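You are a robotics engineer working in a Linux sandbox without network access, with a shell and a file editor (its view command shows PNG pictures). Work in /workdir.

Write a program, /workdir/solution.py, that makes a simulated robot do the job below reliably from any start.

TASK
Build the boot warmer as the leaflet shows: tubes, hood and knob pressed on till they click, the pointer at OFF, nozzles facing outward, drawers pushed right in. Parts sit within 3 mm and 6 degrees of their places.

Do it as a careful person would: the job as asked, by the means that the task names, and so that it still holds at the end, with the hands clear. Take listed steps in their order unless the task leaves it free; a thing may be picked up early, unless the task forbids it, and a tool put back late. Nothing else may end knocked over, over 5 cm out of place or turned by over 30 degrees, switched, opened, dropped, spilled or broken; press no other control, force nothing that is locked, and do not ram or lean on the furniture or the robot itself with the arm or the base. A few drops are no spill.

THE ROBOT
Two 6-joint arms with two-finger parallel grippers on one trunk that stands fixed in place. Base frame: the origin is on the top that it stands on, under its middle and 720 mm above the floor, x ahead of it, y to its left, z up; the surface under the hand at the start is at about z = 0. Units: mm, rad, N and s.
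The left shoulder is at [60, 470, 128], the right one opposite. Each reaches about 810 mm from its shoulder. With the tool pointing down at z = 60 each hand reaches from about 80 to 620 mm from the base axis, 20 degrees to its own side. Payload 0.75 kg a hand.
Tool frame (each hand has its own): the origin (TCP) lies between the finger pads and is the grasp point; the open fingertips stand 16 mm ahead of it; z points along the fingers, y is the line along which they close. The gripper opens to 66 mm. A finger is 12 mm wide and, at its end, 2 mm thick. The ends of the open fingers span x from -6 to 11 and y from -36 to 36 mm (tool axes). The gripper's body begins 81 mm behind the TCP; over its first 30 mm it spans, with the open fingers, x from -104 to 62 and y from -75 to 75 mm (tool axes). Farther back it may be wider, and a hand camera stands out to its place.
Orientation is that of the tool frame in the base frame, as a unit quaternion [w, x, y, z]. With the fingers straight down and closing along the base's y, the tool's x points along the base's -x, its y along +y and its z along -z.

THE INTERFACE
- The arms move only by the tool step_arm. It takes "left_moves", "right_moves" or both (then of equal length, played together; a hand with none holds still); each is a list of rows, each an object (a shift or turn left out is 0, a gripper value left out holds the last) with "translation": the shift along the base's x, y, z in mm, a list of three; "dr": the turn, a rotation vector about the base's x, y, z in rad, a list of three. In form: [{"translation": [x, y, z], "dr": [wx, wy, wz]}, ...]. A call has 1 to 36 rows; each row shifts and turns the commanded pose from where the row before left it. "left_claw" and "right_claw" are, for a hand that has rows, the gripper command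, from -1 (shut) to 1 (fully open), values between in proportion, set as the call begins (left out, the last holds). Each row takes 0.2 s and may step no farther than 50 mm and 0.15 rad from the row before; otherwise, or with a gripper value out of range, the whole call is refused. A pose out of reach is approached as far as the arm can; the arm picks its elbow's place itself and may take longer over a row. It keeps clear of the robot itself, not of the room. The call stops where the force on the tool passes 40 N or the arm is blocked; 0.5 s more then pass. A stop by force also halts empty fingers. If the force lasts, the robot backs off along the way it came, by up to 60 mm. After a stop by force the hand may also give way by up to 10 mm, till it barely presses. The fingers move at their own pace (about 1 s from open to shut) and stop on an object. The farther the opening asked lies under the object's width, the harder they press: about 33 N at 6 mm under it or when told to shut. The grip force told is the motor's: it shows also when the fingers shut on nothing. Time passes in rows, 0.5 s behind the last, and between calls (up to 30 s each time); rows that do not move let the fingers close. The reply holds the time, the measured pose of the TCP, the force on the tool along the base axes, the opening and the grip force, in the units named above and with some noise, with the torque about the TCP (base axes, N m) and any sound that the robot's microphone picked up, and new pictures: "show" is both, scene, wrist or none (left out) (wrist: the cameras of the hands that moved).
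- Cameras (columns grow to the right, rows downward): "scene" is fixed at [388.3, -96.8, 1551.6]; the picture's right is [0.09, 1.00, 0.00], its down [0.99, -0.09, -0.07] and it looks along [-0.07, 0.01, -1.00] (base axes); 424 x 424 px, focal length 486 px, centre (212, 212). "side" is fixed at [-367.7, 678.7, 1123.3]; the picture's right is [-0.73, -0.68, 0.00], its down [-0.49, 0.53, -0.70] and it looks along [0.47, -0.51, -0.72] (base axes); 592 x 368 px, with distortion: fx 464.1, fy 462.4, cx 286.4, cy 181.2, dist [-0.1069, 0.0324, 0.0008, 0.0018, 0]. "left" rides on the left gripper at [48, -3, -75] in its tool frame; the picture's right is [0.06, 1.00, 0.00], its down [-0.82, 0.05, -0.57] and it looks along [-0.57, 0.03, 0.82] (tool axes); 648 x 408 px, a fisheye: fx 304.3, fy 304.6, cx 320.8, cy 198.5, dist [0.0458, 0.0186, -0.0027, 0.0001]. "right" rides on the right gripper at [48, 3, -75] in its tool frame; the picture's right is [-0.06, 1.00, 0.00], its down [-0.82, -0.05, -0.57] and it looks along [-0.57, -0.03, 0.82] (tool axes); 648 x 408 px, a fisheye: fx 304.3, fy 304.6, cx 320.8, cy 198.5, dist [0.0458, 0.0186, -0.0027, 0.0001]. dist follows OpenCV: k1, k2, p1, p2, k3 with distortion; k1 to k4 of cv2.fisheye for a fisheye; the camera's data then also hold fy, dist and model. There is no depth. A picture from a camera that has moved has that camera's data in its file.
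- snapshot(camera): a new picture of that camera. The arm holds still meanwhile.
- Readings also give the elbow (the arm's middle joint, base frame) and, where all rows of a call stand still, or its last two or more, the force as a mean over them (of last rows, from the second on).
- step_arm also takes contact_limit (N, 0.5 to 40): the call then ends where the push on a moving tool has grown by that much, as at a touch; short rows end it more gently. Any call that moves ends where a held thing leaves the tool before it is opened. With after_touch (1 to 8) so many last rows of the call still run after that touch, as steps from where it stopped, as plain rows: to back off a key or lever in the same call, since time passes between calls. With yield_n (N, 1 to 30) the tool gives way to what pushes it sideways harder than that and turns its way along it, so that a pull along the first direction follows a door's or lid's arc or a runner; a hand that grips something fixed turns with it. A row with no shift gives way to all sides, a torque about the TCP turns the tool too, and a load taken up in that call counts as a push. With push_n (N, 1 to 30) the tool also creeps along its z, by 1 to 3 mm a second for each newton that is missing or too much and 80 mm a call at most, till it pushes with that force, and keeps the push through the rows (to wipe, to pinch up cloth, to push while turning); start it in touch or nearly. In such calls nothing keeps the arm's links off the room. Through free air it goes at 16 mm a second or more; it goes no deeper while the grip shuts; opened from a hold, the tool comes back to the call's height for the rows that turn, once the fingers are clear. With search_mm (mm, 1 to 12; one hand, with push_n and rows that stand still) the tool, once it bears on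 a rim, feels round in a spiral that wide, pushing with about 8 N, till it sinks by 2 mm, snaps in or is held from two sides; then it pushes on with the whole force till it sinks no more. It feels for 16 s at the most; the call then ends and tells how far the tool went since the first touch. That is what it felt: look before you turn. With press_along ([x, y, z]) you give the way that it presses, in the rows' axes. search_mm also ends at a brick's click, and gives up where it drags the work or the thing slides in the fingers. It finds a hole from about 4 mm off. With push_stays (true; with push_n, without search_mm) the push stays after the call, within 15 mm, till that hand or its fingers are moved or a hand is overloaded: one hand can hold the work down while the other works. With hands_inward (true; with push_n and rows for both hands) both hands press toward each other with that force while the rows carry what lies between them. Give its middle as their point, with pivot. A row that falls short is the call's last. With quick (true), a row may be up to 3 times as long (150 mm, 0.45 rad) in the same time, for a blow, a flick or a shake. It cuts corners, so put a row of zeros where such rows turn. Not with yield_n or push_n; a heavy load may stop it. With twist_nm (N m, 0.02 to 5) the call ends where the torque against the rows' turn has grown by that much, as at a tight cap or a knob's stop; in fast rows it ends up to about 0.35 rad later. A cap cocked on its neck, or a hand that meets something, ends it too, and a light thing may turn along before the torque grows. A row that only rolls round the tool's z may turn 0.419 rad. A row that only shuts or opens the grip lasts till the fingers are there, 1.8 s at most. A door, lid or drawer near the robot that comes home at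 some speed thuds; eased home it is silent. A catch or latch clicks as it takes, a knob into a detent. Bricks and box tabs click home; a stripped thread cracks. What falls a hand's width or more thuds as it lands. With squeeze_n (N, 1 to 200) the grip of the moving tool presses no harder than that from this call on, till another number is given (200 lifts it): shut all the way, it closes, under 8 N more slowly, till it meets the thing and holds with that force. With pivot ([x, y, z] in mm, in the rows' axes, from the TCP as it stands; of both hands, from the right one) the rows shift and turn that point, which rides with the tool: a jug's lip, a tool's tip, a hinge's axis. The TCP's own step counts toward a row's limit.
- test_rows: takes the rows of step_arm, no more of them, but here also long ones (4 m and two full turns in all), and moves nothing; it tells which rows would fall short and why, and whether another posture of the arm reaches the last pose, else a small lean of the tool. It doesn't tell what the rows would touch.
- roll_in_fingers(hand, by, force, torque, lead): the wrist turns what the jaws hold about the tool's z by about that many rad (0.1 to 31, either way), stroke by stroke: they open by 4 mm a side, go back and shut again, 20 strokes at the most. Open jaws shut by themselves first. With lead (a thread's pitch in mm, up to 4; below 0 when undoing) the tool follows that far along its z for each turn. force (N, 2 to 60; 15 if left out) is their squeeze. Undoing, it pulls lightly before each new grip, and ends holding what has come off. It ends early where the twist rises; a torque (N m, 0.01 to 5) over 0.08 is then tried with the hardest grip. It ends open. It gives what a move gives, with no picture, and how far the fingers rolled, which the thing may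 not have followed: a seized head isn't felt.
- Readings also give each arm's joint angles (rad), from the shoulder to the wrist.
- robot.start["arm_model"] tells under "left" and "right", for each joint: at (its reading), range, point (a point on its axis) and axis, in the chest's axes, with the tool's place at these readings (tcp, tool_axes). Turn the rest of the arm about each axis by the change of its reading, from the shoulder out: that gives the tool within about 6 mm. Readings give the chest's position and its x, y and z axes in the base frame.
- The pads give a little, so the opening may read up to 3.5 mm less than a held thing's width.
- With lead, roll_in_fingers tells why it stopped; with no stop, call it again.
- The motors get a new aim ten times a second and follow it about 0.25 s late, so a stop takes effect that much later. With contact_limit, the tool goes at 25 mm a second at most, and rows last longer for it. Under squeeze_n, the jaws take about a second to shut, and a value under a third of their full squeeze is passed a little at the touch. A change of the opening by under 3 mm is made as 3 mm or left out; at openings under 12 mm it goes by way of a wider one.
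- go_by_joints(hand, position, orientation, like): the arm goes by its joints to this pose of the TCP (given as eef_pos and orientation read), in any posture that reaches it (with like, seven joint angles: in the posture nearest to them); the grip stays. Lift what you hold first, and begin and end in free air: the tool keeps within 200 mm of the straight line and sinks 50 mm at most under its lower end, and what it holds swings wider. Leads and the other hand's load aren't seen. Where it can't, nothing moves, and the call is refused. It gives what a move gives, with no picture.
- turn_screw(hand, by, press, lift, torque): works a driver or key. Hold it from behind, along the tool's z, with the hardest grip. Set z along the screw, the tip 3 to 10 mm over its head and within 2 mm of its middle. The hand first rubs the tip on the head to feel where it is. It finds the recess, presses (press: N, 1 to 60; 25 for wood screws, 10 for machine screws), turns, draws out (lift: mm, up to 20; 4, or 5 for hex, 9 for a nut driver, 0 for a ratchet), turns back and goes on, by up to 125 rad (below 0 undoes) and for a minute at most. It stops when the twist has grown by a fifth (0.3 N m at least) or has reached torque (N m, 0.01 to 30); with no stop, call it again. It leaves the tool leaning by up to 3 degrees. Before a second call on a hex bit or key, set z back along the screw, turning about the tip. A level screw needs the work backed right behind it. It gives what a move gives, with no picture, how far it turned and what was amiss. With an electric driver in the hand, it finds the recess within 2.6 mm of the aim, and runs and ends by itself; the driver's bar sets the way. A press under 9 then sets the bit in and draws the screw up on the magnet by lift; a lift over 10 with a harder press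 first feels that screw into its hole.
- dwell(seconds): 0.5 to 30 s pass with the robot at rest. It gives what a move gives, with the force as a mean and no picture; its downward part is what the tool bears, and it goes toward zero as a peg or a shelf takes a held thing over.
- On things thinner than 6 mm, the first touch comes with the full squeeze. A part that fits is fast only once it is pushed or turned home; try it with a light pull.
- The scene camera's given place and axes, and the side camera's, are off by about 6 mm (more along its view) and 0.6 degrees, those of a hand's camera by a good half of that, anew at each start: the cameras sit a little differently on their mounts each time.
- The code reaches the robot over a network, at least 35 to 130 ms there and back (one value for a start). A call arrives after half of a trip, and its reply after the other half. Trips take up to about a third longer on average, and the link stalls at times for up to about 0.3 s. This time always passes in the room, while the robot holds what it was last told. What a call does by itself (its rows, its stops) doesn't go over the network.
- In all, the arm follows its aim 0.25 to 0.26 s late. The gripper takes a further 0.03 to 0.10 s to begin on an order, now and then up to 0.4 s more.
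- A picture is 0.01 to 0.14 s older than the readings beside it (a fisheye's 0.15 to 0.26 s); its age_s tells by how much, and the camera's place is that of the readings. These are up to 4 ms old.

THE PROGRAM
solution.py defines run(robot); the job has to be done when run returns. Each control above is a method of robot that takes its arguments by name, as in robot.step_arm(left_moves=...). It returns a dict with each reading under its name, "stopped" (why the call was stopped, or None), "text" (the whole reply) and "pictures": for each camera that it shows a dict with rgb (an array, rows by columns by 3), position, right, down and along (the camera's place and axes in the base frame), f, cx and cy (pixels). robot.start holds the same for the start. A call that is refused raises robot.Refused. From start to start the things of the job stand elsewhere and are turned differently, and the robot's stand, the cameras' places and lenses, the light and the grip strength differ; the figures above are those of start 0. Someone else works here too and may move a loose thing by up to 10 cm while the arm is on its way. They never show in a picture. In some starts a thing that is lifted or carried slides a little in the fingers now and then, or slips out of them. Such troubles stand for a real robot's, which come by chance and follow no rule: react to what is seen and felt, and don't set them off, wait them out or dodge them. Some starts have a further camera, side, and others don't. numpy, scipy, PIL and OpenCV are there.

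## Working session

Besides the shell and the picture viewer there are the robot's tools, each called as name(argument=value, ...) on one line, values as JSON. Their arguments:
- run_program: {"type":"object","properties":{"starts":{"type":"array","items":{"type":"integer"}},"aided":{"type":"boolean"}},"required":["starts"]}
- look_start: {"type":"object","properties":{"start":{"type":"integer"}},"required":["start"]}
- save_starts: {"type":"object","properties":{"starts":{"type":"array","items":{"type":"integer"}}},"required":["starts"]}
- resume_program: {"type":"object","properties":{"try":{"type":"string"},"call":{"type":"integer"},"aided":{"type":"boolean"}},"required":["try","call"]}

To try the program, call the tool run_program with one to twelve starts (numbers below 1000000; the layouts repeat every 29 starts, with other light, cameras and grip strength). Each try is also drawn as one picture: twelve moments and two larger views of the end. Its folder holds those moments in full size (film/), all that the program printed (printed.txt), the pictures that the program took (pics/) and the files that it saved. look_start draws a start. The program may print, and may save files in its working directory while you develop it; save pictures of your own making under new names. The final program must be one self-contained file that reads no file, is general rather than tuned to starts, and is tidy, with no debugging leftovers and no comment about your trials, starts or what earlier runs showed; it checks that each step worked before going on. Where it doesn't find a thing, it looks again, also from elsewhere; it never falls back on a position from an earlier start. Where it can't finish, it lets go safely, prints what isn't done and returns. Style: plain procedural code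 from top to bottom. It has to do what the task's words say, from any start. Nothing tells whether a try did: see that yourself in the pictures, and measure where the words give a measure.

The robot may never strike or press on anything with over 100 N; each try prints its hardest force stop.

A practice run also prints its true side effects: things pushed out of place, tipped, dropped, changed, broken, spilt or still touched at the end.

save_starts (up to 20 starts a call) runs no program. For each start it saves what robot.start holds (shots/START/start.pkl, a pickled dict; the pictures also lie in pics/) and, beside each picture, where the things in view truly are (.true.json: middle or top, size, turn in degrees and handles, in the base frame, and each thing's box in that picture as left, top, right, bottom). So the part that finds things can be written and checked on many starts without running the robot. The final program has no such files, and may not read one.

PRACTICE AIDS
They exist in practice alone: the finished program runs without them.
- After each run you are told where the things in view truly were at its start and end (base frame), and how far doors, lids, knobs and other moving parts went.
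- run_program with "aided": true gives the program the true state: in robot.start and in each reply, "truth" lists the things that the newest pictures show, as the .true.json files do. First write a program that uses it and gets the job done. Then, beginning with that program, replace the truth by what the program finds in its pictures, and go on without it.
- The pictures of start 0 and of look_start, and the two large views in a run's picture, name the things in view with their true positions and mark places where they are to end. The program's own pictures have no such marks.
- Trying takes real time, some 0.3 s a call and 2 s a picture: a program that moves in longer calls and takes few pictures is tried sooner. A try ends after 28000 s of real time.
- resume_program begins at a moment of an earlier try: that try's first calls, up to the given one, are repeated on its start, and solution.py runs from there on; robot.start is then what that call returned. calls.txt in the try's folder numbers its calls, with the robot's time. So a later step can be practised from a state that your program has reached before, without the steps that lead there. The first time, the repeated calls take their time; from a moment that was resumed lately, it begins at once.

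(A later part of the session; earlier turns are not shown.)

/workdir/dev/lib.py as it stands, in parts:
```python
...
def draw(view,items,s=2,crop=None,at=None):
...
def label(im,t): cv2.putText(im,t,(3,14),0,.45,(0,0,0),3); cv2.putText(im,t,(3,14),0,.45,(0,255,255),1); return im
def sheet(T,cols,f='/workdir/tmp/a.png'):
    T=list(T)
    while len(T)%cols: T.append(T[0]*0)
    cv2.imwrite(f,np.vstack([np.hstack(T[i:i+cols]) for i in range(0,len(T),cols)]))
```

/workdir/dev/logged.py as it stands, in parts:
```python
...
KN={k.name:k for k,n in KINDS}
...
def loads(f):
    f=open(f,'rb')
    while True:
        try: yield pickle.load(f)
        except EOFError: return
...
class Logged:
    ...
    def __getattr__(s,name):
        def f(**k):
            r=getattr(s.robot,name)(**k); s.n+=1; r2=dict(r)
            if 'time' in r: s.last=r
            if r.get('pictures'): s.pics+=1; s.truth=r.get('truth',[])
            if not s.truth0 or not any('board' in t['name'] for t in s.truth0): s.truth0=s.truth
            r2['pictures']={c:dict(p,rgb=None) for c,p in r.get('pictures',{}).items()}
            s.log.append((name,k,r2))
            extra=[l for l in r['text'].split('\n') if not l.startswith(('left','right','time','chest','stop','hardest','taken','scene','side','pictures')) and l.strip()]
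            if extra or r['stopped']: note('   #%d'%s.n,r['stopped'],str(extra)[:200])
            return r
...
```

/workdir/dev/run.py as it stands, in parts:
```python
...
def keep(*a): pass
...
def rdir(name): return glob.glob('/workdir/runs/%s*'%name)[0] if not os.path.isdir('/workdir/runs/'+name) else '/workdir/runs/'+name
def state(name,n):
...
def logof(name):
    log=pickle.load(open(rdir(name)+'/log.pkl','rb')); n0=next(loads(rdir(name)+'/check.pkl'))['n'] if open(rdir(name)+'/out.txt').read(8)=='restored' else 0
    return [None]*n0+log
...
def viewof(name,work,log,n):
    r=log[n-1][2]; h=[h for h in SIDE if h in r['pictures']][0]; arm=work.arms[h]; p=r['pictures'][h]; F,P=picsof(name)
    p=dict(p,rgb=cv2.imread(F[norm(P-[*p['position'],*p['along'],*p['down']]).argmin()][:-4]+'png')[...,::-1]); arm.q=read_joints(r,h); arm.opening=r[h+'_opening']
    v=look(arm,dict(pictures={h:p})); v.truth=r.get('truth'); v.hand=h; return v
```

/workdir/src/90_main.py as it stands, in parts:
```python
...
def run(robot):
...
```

View /workdir/runs/032_start129/film.png

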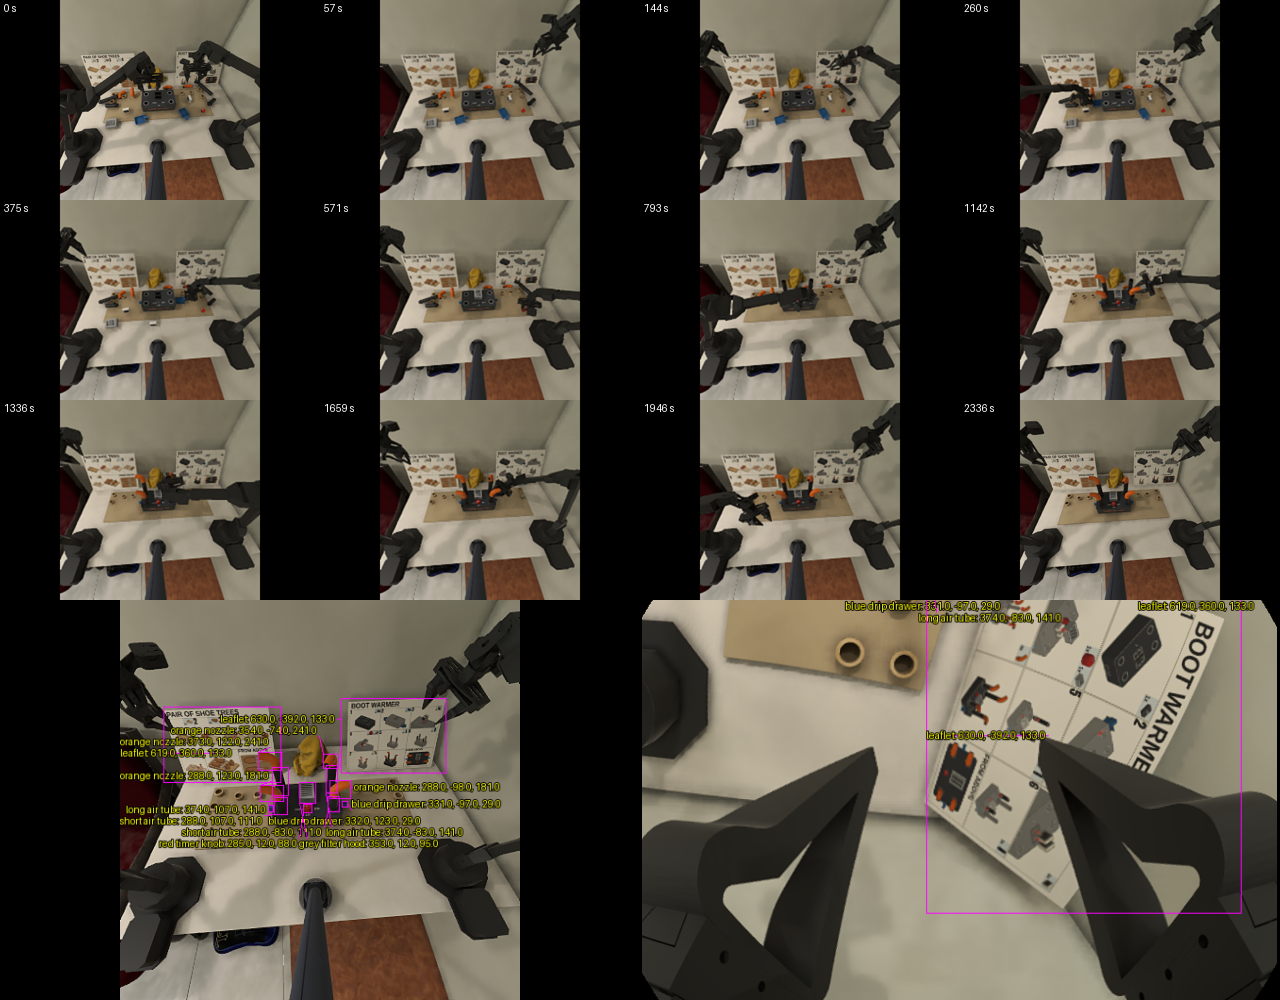

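```bash
cd /workdir; sed -i "s/'scene','side','pictures'/'scene','side','pictures','head pan'/" dev/logged.py; sed -n '852,1234p' runs/032_start129/out.txt | grep -v "head pan.*\]'\]$\|feed\|spot" | cut -c1-130 | awk 'NR<22 || /!!|==|felt|placed|left|again|stop/ || NR%9==0' | head -70; echo; sed -n '1340,1489p' runs/032_start129/out.txt | grep -v "None \['head pan\|feed" | cut -c1-120 | head -70
```

```text
== #523 t=968 nozzle right cost 2.9 grip 722 from [ -15.7 -253.4   31.5] to seat [-43.8 -94.4 159.7]
   seen 0.54 [-0.3  0.3  0.1 -0.1 -0.3 -1.5] err[ 0.2 -0.7 -0. ] yaw -16/-16 tilt 114/115
   seen 0.45 [ 0.2 -0.3  0.1  0.2 -0.3  0.2] err[ 0.4 -1.   0.2] yaw -16/-16 tilt 115/115
   at [ 0.2  0.1 -0.6 -0.9  0.5 -0.6] [0.7 0.4 2.4]
   shut 26.7 28.742665000000006 [ 2.4 -0.9  3.3]
   held 0.46 145 [-0.4  0.4 -0.5 -0.7 -0.2 -0. ] open 26.7 err[ 1.9  0.9 -0.5] yaw -15/-12 tilt 114/116
   held 0.48 184 [-0.1  0.1  0.5 -0.   0.2 -0.2] open 26.7 err[-1.6 -1.5 -1.4] yaw -88/-89 tilt 1/4
   support 0.48 651 [ 0.2  0.  -0.1  0.5  0.1  0.1] 2
   held 0.52 209 [-0.1  0.1  0.2  0.1  0.1 -0.1] open 26.7 err[-2.3 -0.9 -0.7] yaw -90/-91 tilt 1/4
   support 0.43 1470 [ 0.3  0.1 -0.   0.4 -0.2  0.2] 2
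   mouth [0. 0.] [ 0.   0.2 19.8] [ 3.   1.1 -1.8]
      felt [ 1.6  4.3 -0.6] [ 0.9  5.2 13.4] [ 1.3  0.4 -1.1]
      press 12 [ 0.1  4.8 13. ] [ 0.4  0.1 10.6] [ 1.   0.1 -0.5]
      press 14 [ 0.1  4.8 13. ] [ 0.8 -0.5 14.1] [ 1.   0.  -0.5]
      press 16 [-0.   4.6 12.9] [-0.2  0.6 14.9] [ 1.   0.2 -0.5]
      eased [-2.   3.4 13.1] [-1.2 -0.3  1.5] [ 0. -1. -2.]
   held 0.48 208 [ 0.   1.5  0.   0.2  0.2 -0.2] open 26.5 err[-2.2 -1.4 -1. ] yaw -89/-88 tilt 2/8
   support 0.43 1524 [ 0.3  0.1 -0.   0.4 -0.5  0.3] 2
   mouth [-1.5  0. ] [-0.3  0.2 19.8] [ 0.9 -0.2  1. ]
      felt [ 0.3  1.2 -0.2] [ 2.9  3.8 13.8] [ 0.8  0.7 -0.2]
      press 12 [ 2.6  3.5 13.3] [ 1.3  0.9 10.9] [0.7 0.3 0. ]
      felt [ 0.5  0.2 -0.1] [ 0.2  0.2 13.4] [ 1.4 -0.2 -0.1]
      press 12 [ 0.3  0.1 13.1] [0.2 0.3 9.7] [ 1.4 -0.5  0.1]
      felt [ 0.   0.6 -0.2] [ 1.2  0.7 12.3] [ 1.   0.4 -0.6]
      press 14 [ 1.1 -0.3 12.1] [ 0.1  1.  12.6] [ 0.9 -0.4 -0.3]
      felt [-0.4 -0.5 -0.2] [-0.8  1.4 14.3] [1.4 1.  0.1]
      press 16 [ 1.3  1.9 12.9] [-2.  -0.7 16.1] [ 1.5 -0.3 -0.2]
!! TROUBLE #607 it does not go in
      felt [-0.6  0.2 -0.1] [ 0.7  1.5 15.4] [ 1.4 -0.7 -0.1]
      felt [-1.2  1.   0.1] [-3.   1.3 15.1] [ 1.4  0.  -2.4]
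   held 0.53 255 [ 0.1  0.1 -0.  -0.  -0.1  0.1] open 26.0 err[-3.  -1.5 -0.3] yaw -90/-89 tilt 0/10
      felt [0.7 2.1 0.1] [ 1.2  2.1 14.4] [ 1.6 -0.8  0.4]
      felt [2.7 1.6 0.5] [ 4.3  2.5 15.5] [ 1.5  0.2 -0.9]
      felt [-0.6  0.6 -0.2] [ 1.1 -0.8 14.5] [ 1.8 -0.3 -0.1]
   held 0.54 261 [-0.   0.  -0.1 -0.   0.  -0. ] open 26.0 err[-3.8 -1.7 -0.7] yaw -91/-90 tilt 1/10
      felt [ 0.9  1.6 -0.2] [-2.6  3.4 15.4] [-0.2 -1.   2.3]
   held 0.54 225 [-0.3  0.2 -0.1  0.1  0.1 -0.1] open 26.0 err[-0.3  4.   0.2] yaw 150/152 tilt 0/10
      felt [  1.5   6.7 -13.8] [1.7 7.2 1.8] [ 1.4 -1.5  4.6]
   left 0.33 err[-1.5  1.6  1.8] yaw 146/152 tilt 3/0
   support 0.48 4782 [ 0.  -0.4  0.   1.   0.3  0.4] 2
   again nozzle 0.65 1179 [ 0.1 -0.1  0.2]
   again nozzle 0.81 105 [ 1.4 -1.4 -1.7]
   again nozzle 0.52 360 [ 1.8 -0.9  0.3]
   support 0.44 4827 [ 0.  -0.1 -0.  -0.2  0.7  0.7] 2
   again nozzle 0.70 894 [-0.5  0.2  0.2]
== #757 t=1556 nozzle right cost 12.1 grip 487 from [159.4 -98.5  18.1] to flat [ -43.  -257.7   32.9]

   support 0.37 2553 [ 0.   0.1 -0.  -0.6  0.7  0.7] 2
   support 0.66 7887 [-0.   0.1  0.   0.4  0.3 -0.1] 2
   support 0.59 2517 [ 0.1 -0.2  0.2  0.7  0.8  0.7] 2
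   support 0.77 7893 [-0.1 -0.2  0.   0.5  0.2  0.1] 2
   support 0.44 2730 [-0.1 -0.1 -0.   0.1  0.3 -0.1] 2
   support 0.71 7506 [ 0.  -0.  -0.1  0.6  0.3  0. ] 2
   support 0.54 5184 [ 0.1  0.1 -0.1 -0.5 -0.2  0.7] 2
   support 0.80 7587 [-0.1 -0.1  0.   0.  -0.1 -0.1] 2
   #887 stopped in row 22 (right hand): the force on the tool passed its limit at 43 N (the readings are from after the 
   support 0.07 3498 [-0.  -0.   0.2 -0.2  1.1  2.3] 1
   support 0.02 7512 [-0.2  0.2 -0.3  0.1  0.3 -0.8] 2
   support 0.28 7731 [ 0.2 -0.1 -0.1  0.6  0.2  1.4] 2
   support 0.28 7731 [ 0.2 -0.1 -0.1  0.6  0.2  1.4] 2
   support 0.10 3603 [-0.1 -0.4  0.   1.2  0.3  0.2] 1
   support 0.04 885 [ 0.  -0.   0.1  1.9  1.7 -0.1] 2
   support 0.13 7017 [ 0.2 -0.3 -0.1 -0.7  1.  -1.9] 1
   support 0.13 7017 [ 0.2 -0.3 -0.1 -0.7  1.  -1.9] 1
   support 0.05 4173 [-0.2  0.1  0.   3.   5.5  2.7] 2
   support 0.05 2949 [-0.   0.1 -0.  -0.2  1.5 -2. ] 2
   support 0.26 7695 [  0.1  -0.2   0.1 -14.5  -0.1   0.4] 2
   support 0.26 7695 [  0.1  -0.2   0.1 -14.5  -0.1   0.4] 2
   support 0.11 2148 [-0.1 -0.3  0.3  0.6 -0.2  0.8] 2
   support 0.05 5376 [-0.  -0.  -0.1 -0.7  0.3  0.8] 2
   support 0.23 6057 [ 0.1 -1.1  0.3 -4.4  0.2 -7.7] 0
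   support 0.23 6057 [ 0.1 -1.1  0.3 -4.4  0.2 -7.7] 0
   support 0.06 3564 [-0.2 -0.   0.2 -4.8  0.6 -3. ] 1
   support 0.03 4896 [-0.2 -0.   0.3  0.5  0.4 -3. ] 2
   support 0.18 7101 [ -0.7   0.4   0.8 -14.2   1.2  -1.3] 2
   support 0.18 7101 [ -0.7   0.4   0.8 -14.2   1.2  -1.3] 2
!! GAVE UP Traceback (most recent call last):
```

```bash
cd /workdir; export OMP_NUM_THREADS=1 OPENBLAS_NUM_THREADS=1; cat > tmp/q6.py <<'E'
exec(open('/workdir/dev/run.py').read())
name=sys.argv[1]; log=logof(name); work=state(name,int(sys.argv[2])); V=[]
K=list(loads(rdir(name)+'/keep.pkl'))
for n in map(int,sys.argv[2:]):
    n=min(k['n'] for k in K if k['n']>=n); v=viewof(name,work,log,n)
    V.append(label(draw(v,[(KN[k['name']].model,k['T']) for k in K if k['n']==n and k['name'] in KN],1),str(n)))
sheet(V,2)
E
python3 tmp/q6.py 032_start129 524 535 538 540 798 799
```

```text
(no output)
```

View /workdir/tmp/a.png

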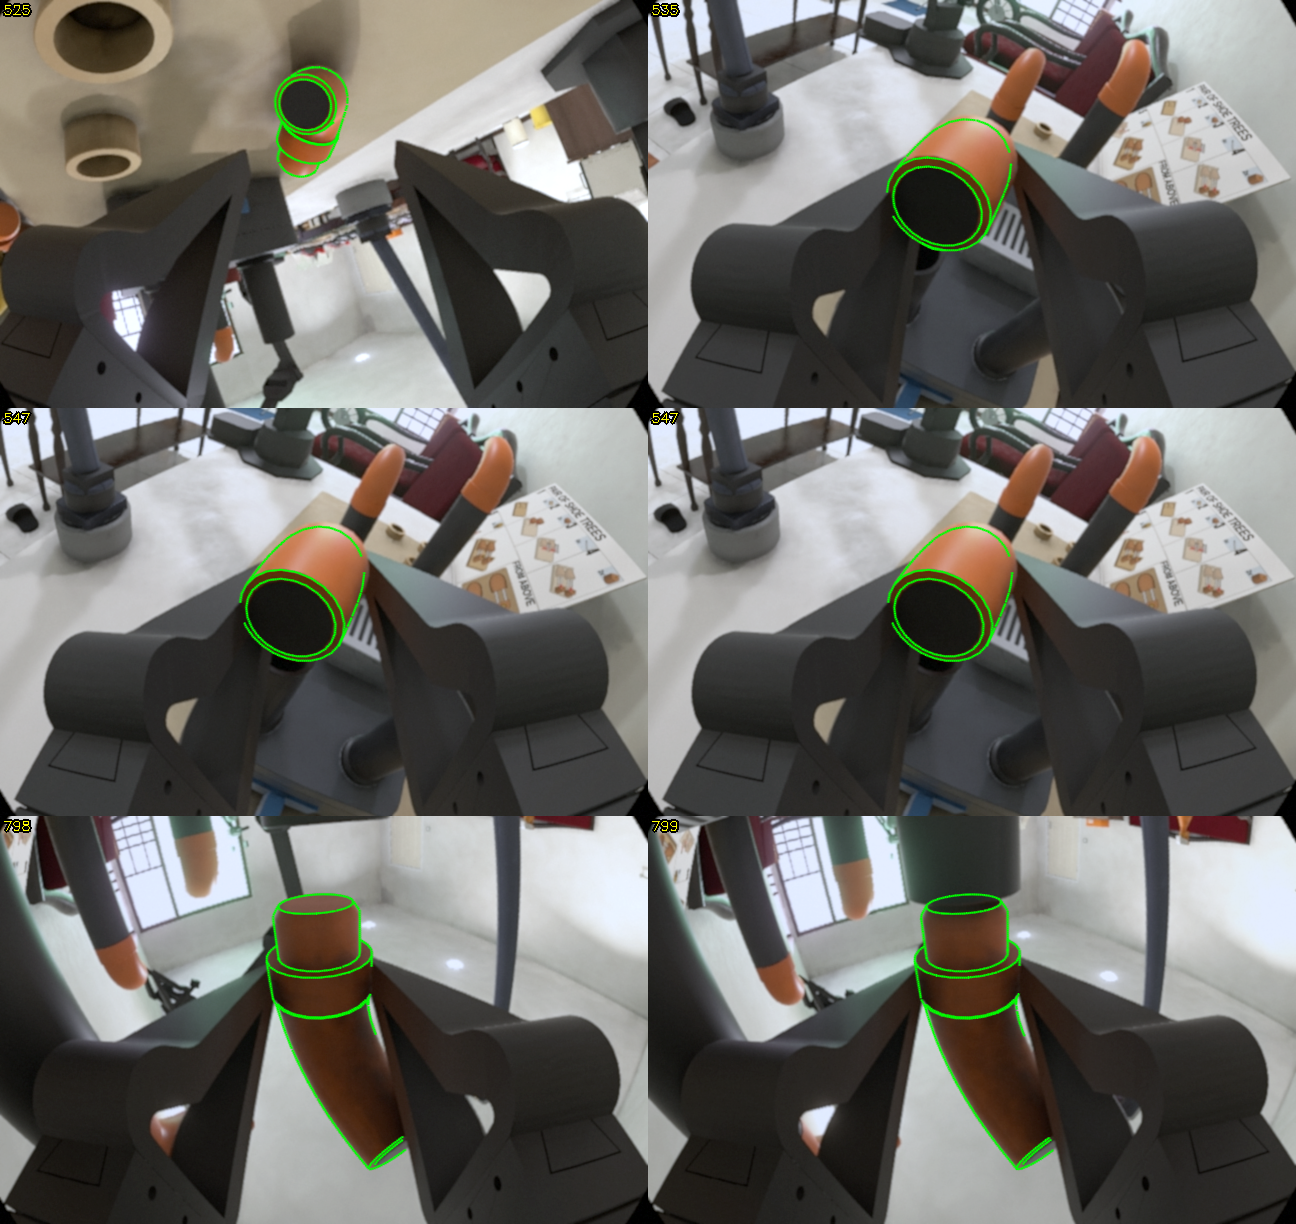

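```bash
cd /workdir; for s in 111 126; do echo "--- $s"; f=runs/032_start$s/out.txt; n=$(grep -n "does not go in" $f | head -1 | cut -d: -f1); a=$(head -$n $f | grep -n "^==" | tail -1 | cut -d: -f1); sed -n "$a,${n}p" $f | grep -v "head pan.*\]'\]$\|feed\|press\|eased" | cut -c1-150 | head -26; done; for s in 123 128; do echo "--- $s"; f=runs/032_start$s/out.txt; n=$(grep -n "its place is not" $f | head -1 | cut -d: -f1); a=$(head -$n $f | grep -n "^==" | tail -1 | cut -d: -f1); sed -n "$a,${n}p" $f | grep -v "head pan.*\]'\]$\|feed\|press\|eased" | cut -c1-150 | head -16; done
```

```text
--- 111
== #416 t=866 long tube right cost 0.9 grip 103 from [ -52.2 -265.2   26.2] to seat [43.3 95.1 79. ]
   seen 0.41 [-0.4  0.7  0.   0.4 -0.9 -0.8] err[ -94.8 -171.2 -115.6] yaw -139/-88 tilt 91/0
   seen 0.42 [ 0.3  0.2  0.1 -0.5  0.2  1.1] err[ -95.3 -171.  -114.5] yaw -130/-88 tilt 90/0
   at [ 0.   0.1 -0.3 -0.2 -0.9 -0.1] [ 0.8  2.2 -1.7]
   shut 30.4 31 [ 0.9  2.2 -0.3]
   held 0.49 247 [ 0.1 -0.8  0.2 -0.6 -0.7 -1.2] open 30.4 err[ -95.  -170.8  -67.9] yaw -113/-88 tilt 90/0
   held 0.41 164 [-0.4 -0.4  0.6  0.  -0.1 -0.6] open 29.8 err[  3.4 194.6  26. ] yaw -167/-88 tilt 2/0
   support 0.81 180 [ 0.1  0.1 -0.  -0.5 -0.2 -0.1] 2
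   held 0.38 157 [ 0.1  0.3  0.2 -0.8  0.  -0.5] open 29.8 err[  1.1 192.2  14.5] yaw -165/-88 tilt 1/0
   support 0.83 444 [-0.1  0.1 -0.1 -0.2  0.3 -0.5] 2
   mouth [0. 0.] [ 0.1 -0.3 21.7] [-0.  -0.4 -3.7]
   #440 None ['the right tool went since the first touch: [-1.5, -0.3, -1.1]']
      felt [ -0.1   0.8 -12.9] [-1.2  0.3  0.2] [ 2.  -1.4  3.8]
   held 0.44 188 [ 0.6 -1.3 -0.4 -0.6  0.  -0.3] open 29.8 err[ -2.4 192.3  27.1] yaw -165/-88 tilt 2/0
   support 0.74 381 [ 0.1  0.1 -0.1 -1.2 -0.2  0.5] 2
   mouth [-1.5  0. ] [-0.  -0.8 22.2] [-2.1 -5.8 -0.2]
   held 0.44 190 [ 0.3 -1.2  0.  -0.7  0.  -0.4] open 29.6 err[ -4.5 192.8  25.9] yaw -165/-88 tilt 1/0
   support 0.75 408 [ 0.1  0.1 -0.1  1.1  0.9 -0.6] 2
   mouth [1.5 0. ] [ 0.2  0.2 21.3] [-3.1 -5.8 -0.8]
   #497 stopped in row 1 (right hand): it sank and bears again, or is held from two sides; the commanded pose is now the measured one ['the right tool
      felt [ -0.1  -0.2 -15. ] [0.1 1.3 1.2] [ 0.6 -1.8  0.6]
   held 0.44 192 [ 0.1 -1.5  0.2 -0.3 -0.  -0.5] open 29.8 err[ -2.1 192.7  25.7] yaw -165/-88 tilt 2/0
   support 0.71 435 [ 0.1  0.1 -0.1  0.8  0.7 -0.6] 2
   mouth [ 0.  -1.5] [ 0.4  1.3 20.3] [2.8 6.6 0.9]
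   held 0.41 170 [ 0.3 -1.1 -0.1 -0.7  0.  -0.8] open 29.6 err[ -1.9 191.5  25.1] yaw -165/-88 tilt 1/0
   support 0.67 444 [ 0.1  0.1 -0.1  0.5  0.5 -0.6] 2
--- 126
== #331 t=643 long tube right cost 1.2 grip 42 from [  63.4 -403.7   26.3] to seat [43.2 94.9 79. ]
   seen 0.62 [-0.4  0.5  0.2  0.7 -0.6 -0.9] err[ 1.1 -0.4 -0.7] yaw -16/-163 tilt 92/92
   seen 0.63 [-0.   0.4 -0.1  0.2  0.2 -0.7] err[ 1.3 -0.2 -1.4] yaw -15/-163 tilt 92/92
   at [-0.1  0.1  0.3  0.5  0.5  0.9] [-0.1 -0.6  1.3]
   shut 29.6 31 [0.  0.8 1.8]
   held 0.70 508 [ 0.5 -0.3  0.8 -0.1  0.8 -1.2] open 29.6 err[ 1.1 -0.7 -0.4] yaw -19/-164 tilt 92/92
   held 0.12 -131 [ 0.1 -0.8  0.4 -0.4 -0.2 -0.7] open 30.4 err[-50.6 -15.  -29.1] yaw -163/-150 tilt 2/80
   support 0.83 360 [-0.1  0.  -0.   0.   0.4  0.3] 2
   held 0.19 -43 [  0.6   9.6   0.8 -10.8  -0.5 -14.5] open 30.4 err[-60.5 -14.3 -33.3] yaw -164/-154 tilt 10/81
   support 0.81 696 [-0.1 -0.   0.  -0.1  0.2  0.1] 2
   mouth [0. 0.] [-0.1 -0.7 21.8] [-0.6 -1.6 -2.1]
   held 0.21 -89 [  0.8  16.    6.5 -10.5  -4.  -13. ] open 30.4 err[-55.7  -5.6 -33.3] yaw -168/-159 tilt 17/81
   support 0.83 687 [-0.1 -0.   0.  -0.1  0.5 -0.3] 2
   mouth [-1.5  0. ] [ 0.6 -0.1 21. ] [ 1.9  7.5 -0.1]
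   held 0.20 -31 [  1.4  11.5  -2.4 -10.5   0.8 -13.4] open 30.4 err[-57.2 -17.1 -32.4] yaw -162/-158 tilt 11/80
   support 0.84 666 [-0.1 -0.  -0.  -0.3  0.5 -0.8] 2
   mouth [1.5 0. ] [ 0.1 -0.2 22.2] [ 0.4  3.1 -0.2]
   held 0.10 -134 [ 0.1 -0.1  0.2  0.  -0.   0.1] open 30.4 err[-49.1 -12.4 -29.5] yaw -165/-158 tilt 0/81
   support 0.79 681 [-0.1 -0.  -0.  -0.1  0.1 -0.2] 2
   mouth [ 0.  -1.5] [ 0.4 -1.5 23.6] [-1.1 -4.  -0.9]
   held 0.22 -14 [  1.1  11.2  -0.5 -11.4   0.7 -13.3] open 30.4 err[-58.3 -15.2 -34. ] yaw -163/-154 tilt 11/80
   support 0.77 630 [-0.  -0.   0.1 -0.2  0.4 -1. ] 2
   mouth [0.  1.5] [-0.9 -2.2 21.3] [-0.7 -4.1 -0.7]
!! TROUBLE #445 it does not go in
--- 123
== #673 t=1290 nozzle left cost 7.3 grip 1446 from [189.6 132.3  14.8] to holder [ 43.   94.9 219.7]
   seen 0.72 [-2.   0.3 -0.1 -0.   0.2  0.4] err[0.6 0.6 0.2] yaw -63/-63 tilt 90/90
   seen 0.62 [-0.1  0.9 -0.7 -0.  -0.1  0.1] err[0.5 0.4 0.3] yaw -64/-63 tilt 91/90
   at [-0.1  0.   0.1  0.1  0.  -0.5] [-3.2  2.6  2. ]
   shut 31.7 32.7 [-1.1 -0.1  3.8]
   held 0.70 377 [-0.3  1.2 -0.6  0.   0.1 -0.3] open 31.7 err[-0.2  0.1  0.8] yaw -63/-63 tilt 90/89
   held 0.74 433 [-1.8  1.7  2.1  0.7  0.   0.1] open 31.7 err[ 0.1 -0.7 -6.1] yaw 160/158 tilt 66/67
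   support 0.20 795 [ 0.3  0.4 -0.2 -1.2  1.8  0.4] 1
!! TROUBLE #689 its place is not where it was
--- 128
== #431 t=823 long tube right cost 1.4 grip 107 from [ 146.1 -408.7   24.5] to seat [ 43.2 -95.1  79. ]
   seen 0.73 [-1.9 -1.6  1.7  1.3 -0.2  0.4] err[0.4 0.  0.9] yaw 116/-14 tilt 93/92
   seen 0.73 [ 1.5  1.4 -0.  -0.8  0.3 -0.6] err[-0.4  0.3  0.3] yaw 95/-14 tilt 92/92
   at [-0.1  0.1  0.1  0.2 -0.8 -0.1] [-3.6 -0.2  0.6]
   shut 30.2 31 [-2.4 -0.7  1.4]
   held 0.60 371 [ 0.1  0.5 -0.3  0.5 -0.5 -2.2] open 30.2 err[0.5 1.  1.8] yaw 98/-14 tilt 92/92
   held 0.56 344 [-0.3  0.3 -0.  -0.1 -0.3  0.6] open 29.9 err[-0.8 -1.3  0.2] yaw -107/-58 tilt 1/2
   support 0.55 105 [-0.1 -0.  -0.   1.1 -0.6 -2.8] 2
   held 0.57 346 [-0.2 -0.1 -0.  -0.   0.   0.1] open 29.9 err[-0.5 -1.5  0.7] yaw -105/-57 tilt 1/1
   support 0.28 306 [-0.2 -0.  -0.   1.2 -0.9 -2.3] 2
!! TROUBLE #447 its place is not where it was
```

```bash
cd /workdir; ls; wc -l src/*; cat dev/build.sh dev/final.sh; ls runs | tail -20
```

```text
__pycache__
dev
pics
runs
shots
solution.py
src
src_v1
src_v2
src_v3
src_v4
src_v5
src_v6
start0
tmp
   138 src/10_geom.py
    90 src/20_mesh.py
   191 src/30_vision.py
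    39 src/35_hand.py
   214 src/40_things.py
   282 src/50_motion.py
   181 src/60_calibrate.py
   342 src/65_find.py
   240 src/70_plan.py
   370 src/80_handle.py
    96 src/90_main.py
  2183 total
cd /workdir; cat src/*.py dev/logged.py "$@" > solution.py; python3 -m py_compile solution.py
cd /workdir; cat src/*.py | grep -v '#D$' | sed 's/#F //' > solution.py; python3 -m py_compile solution.py
031_start118
031_start119
031_start120
031_start121
031_start122
031_start123
031_start124
031_start125
032_start111
032_start121
032_start123
032_start126
032_start127
032_start128
032_start129
032_start130
032_start131
032_start132
032_start133
032_start134
```

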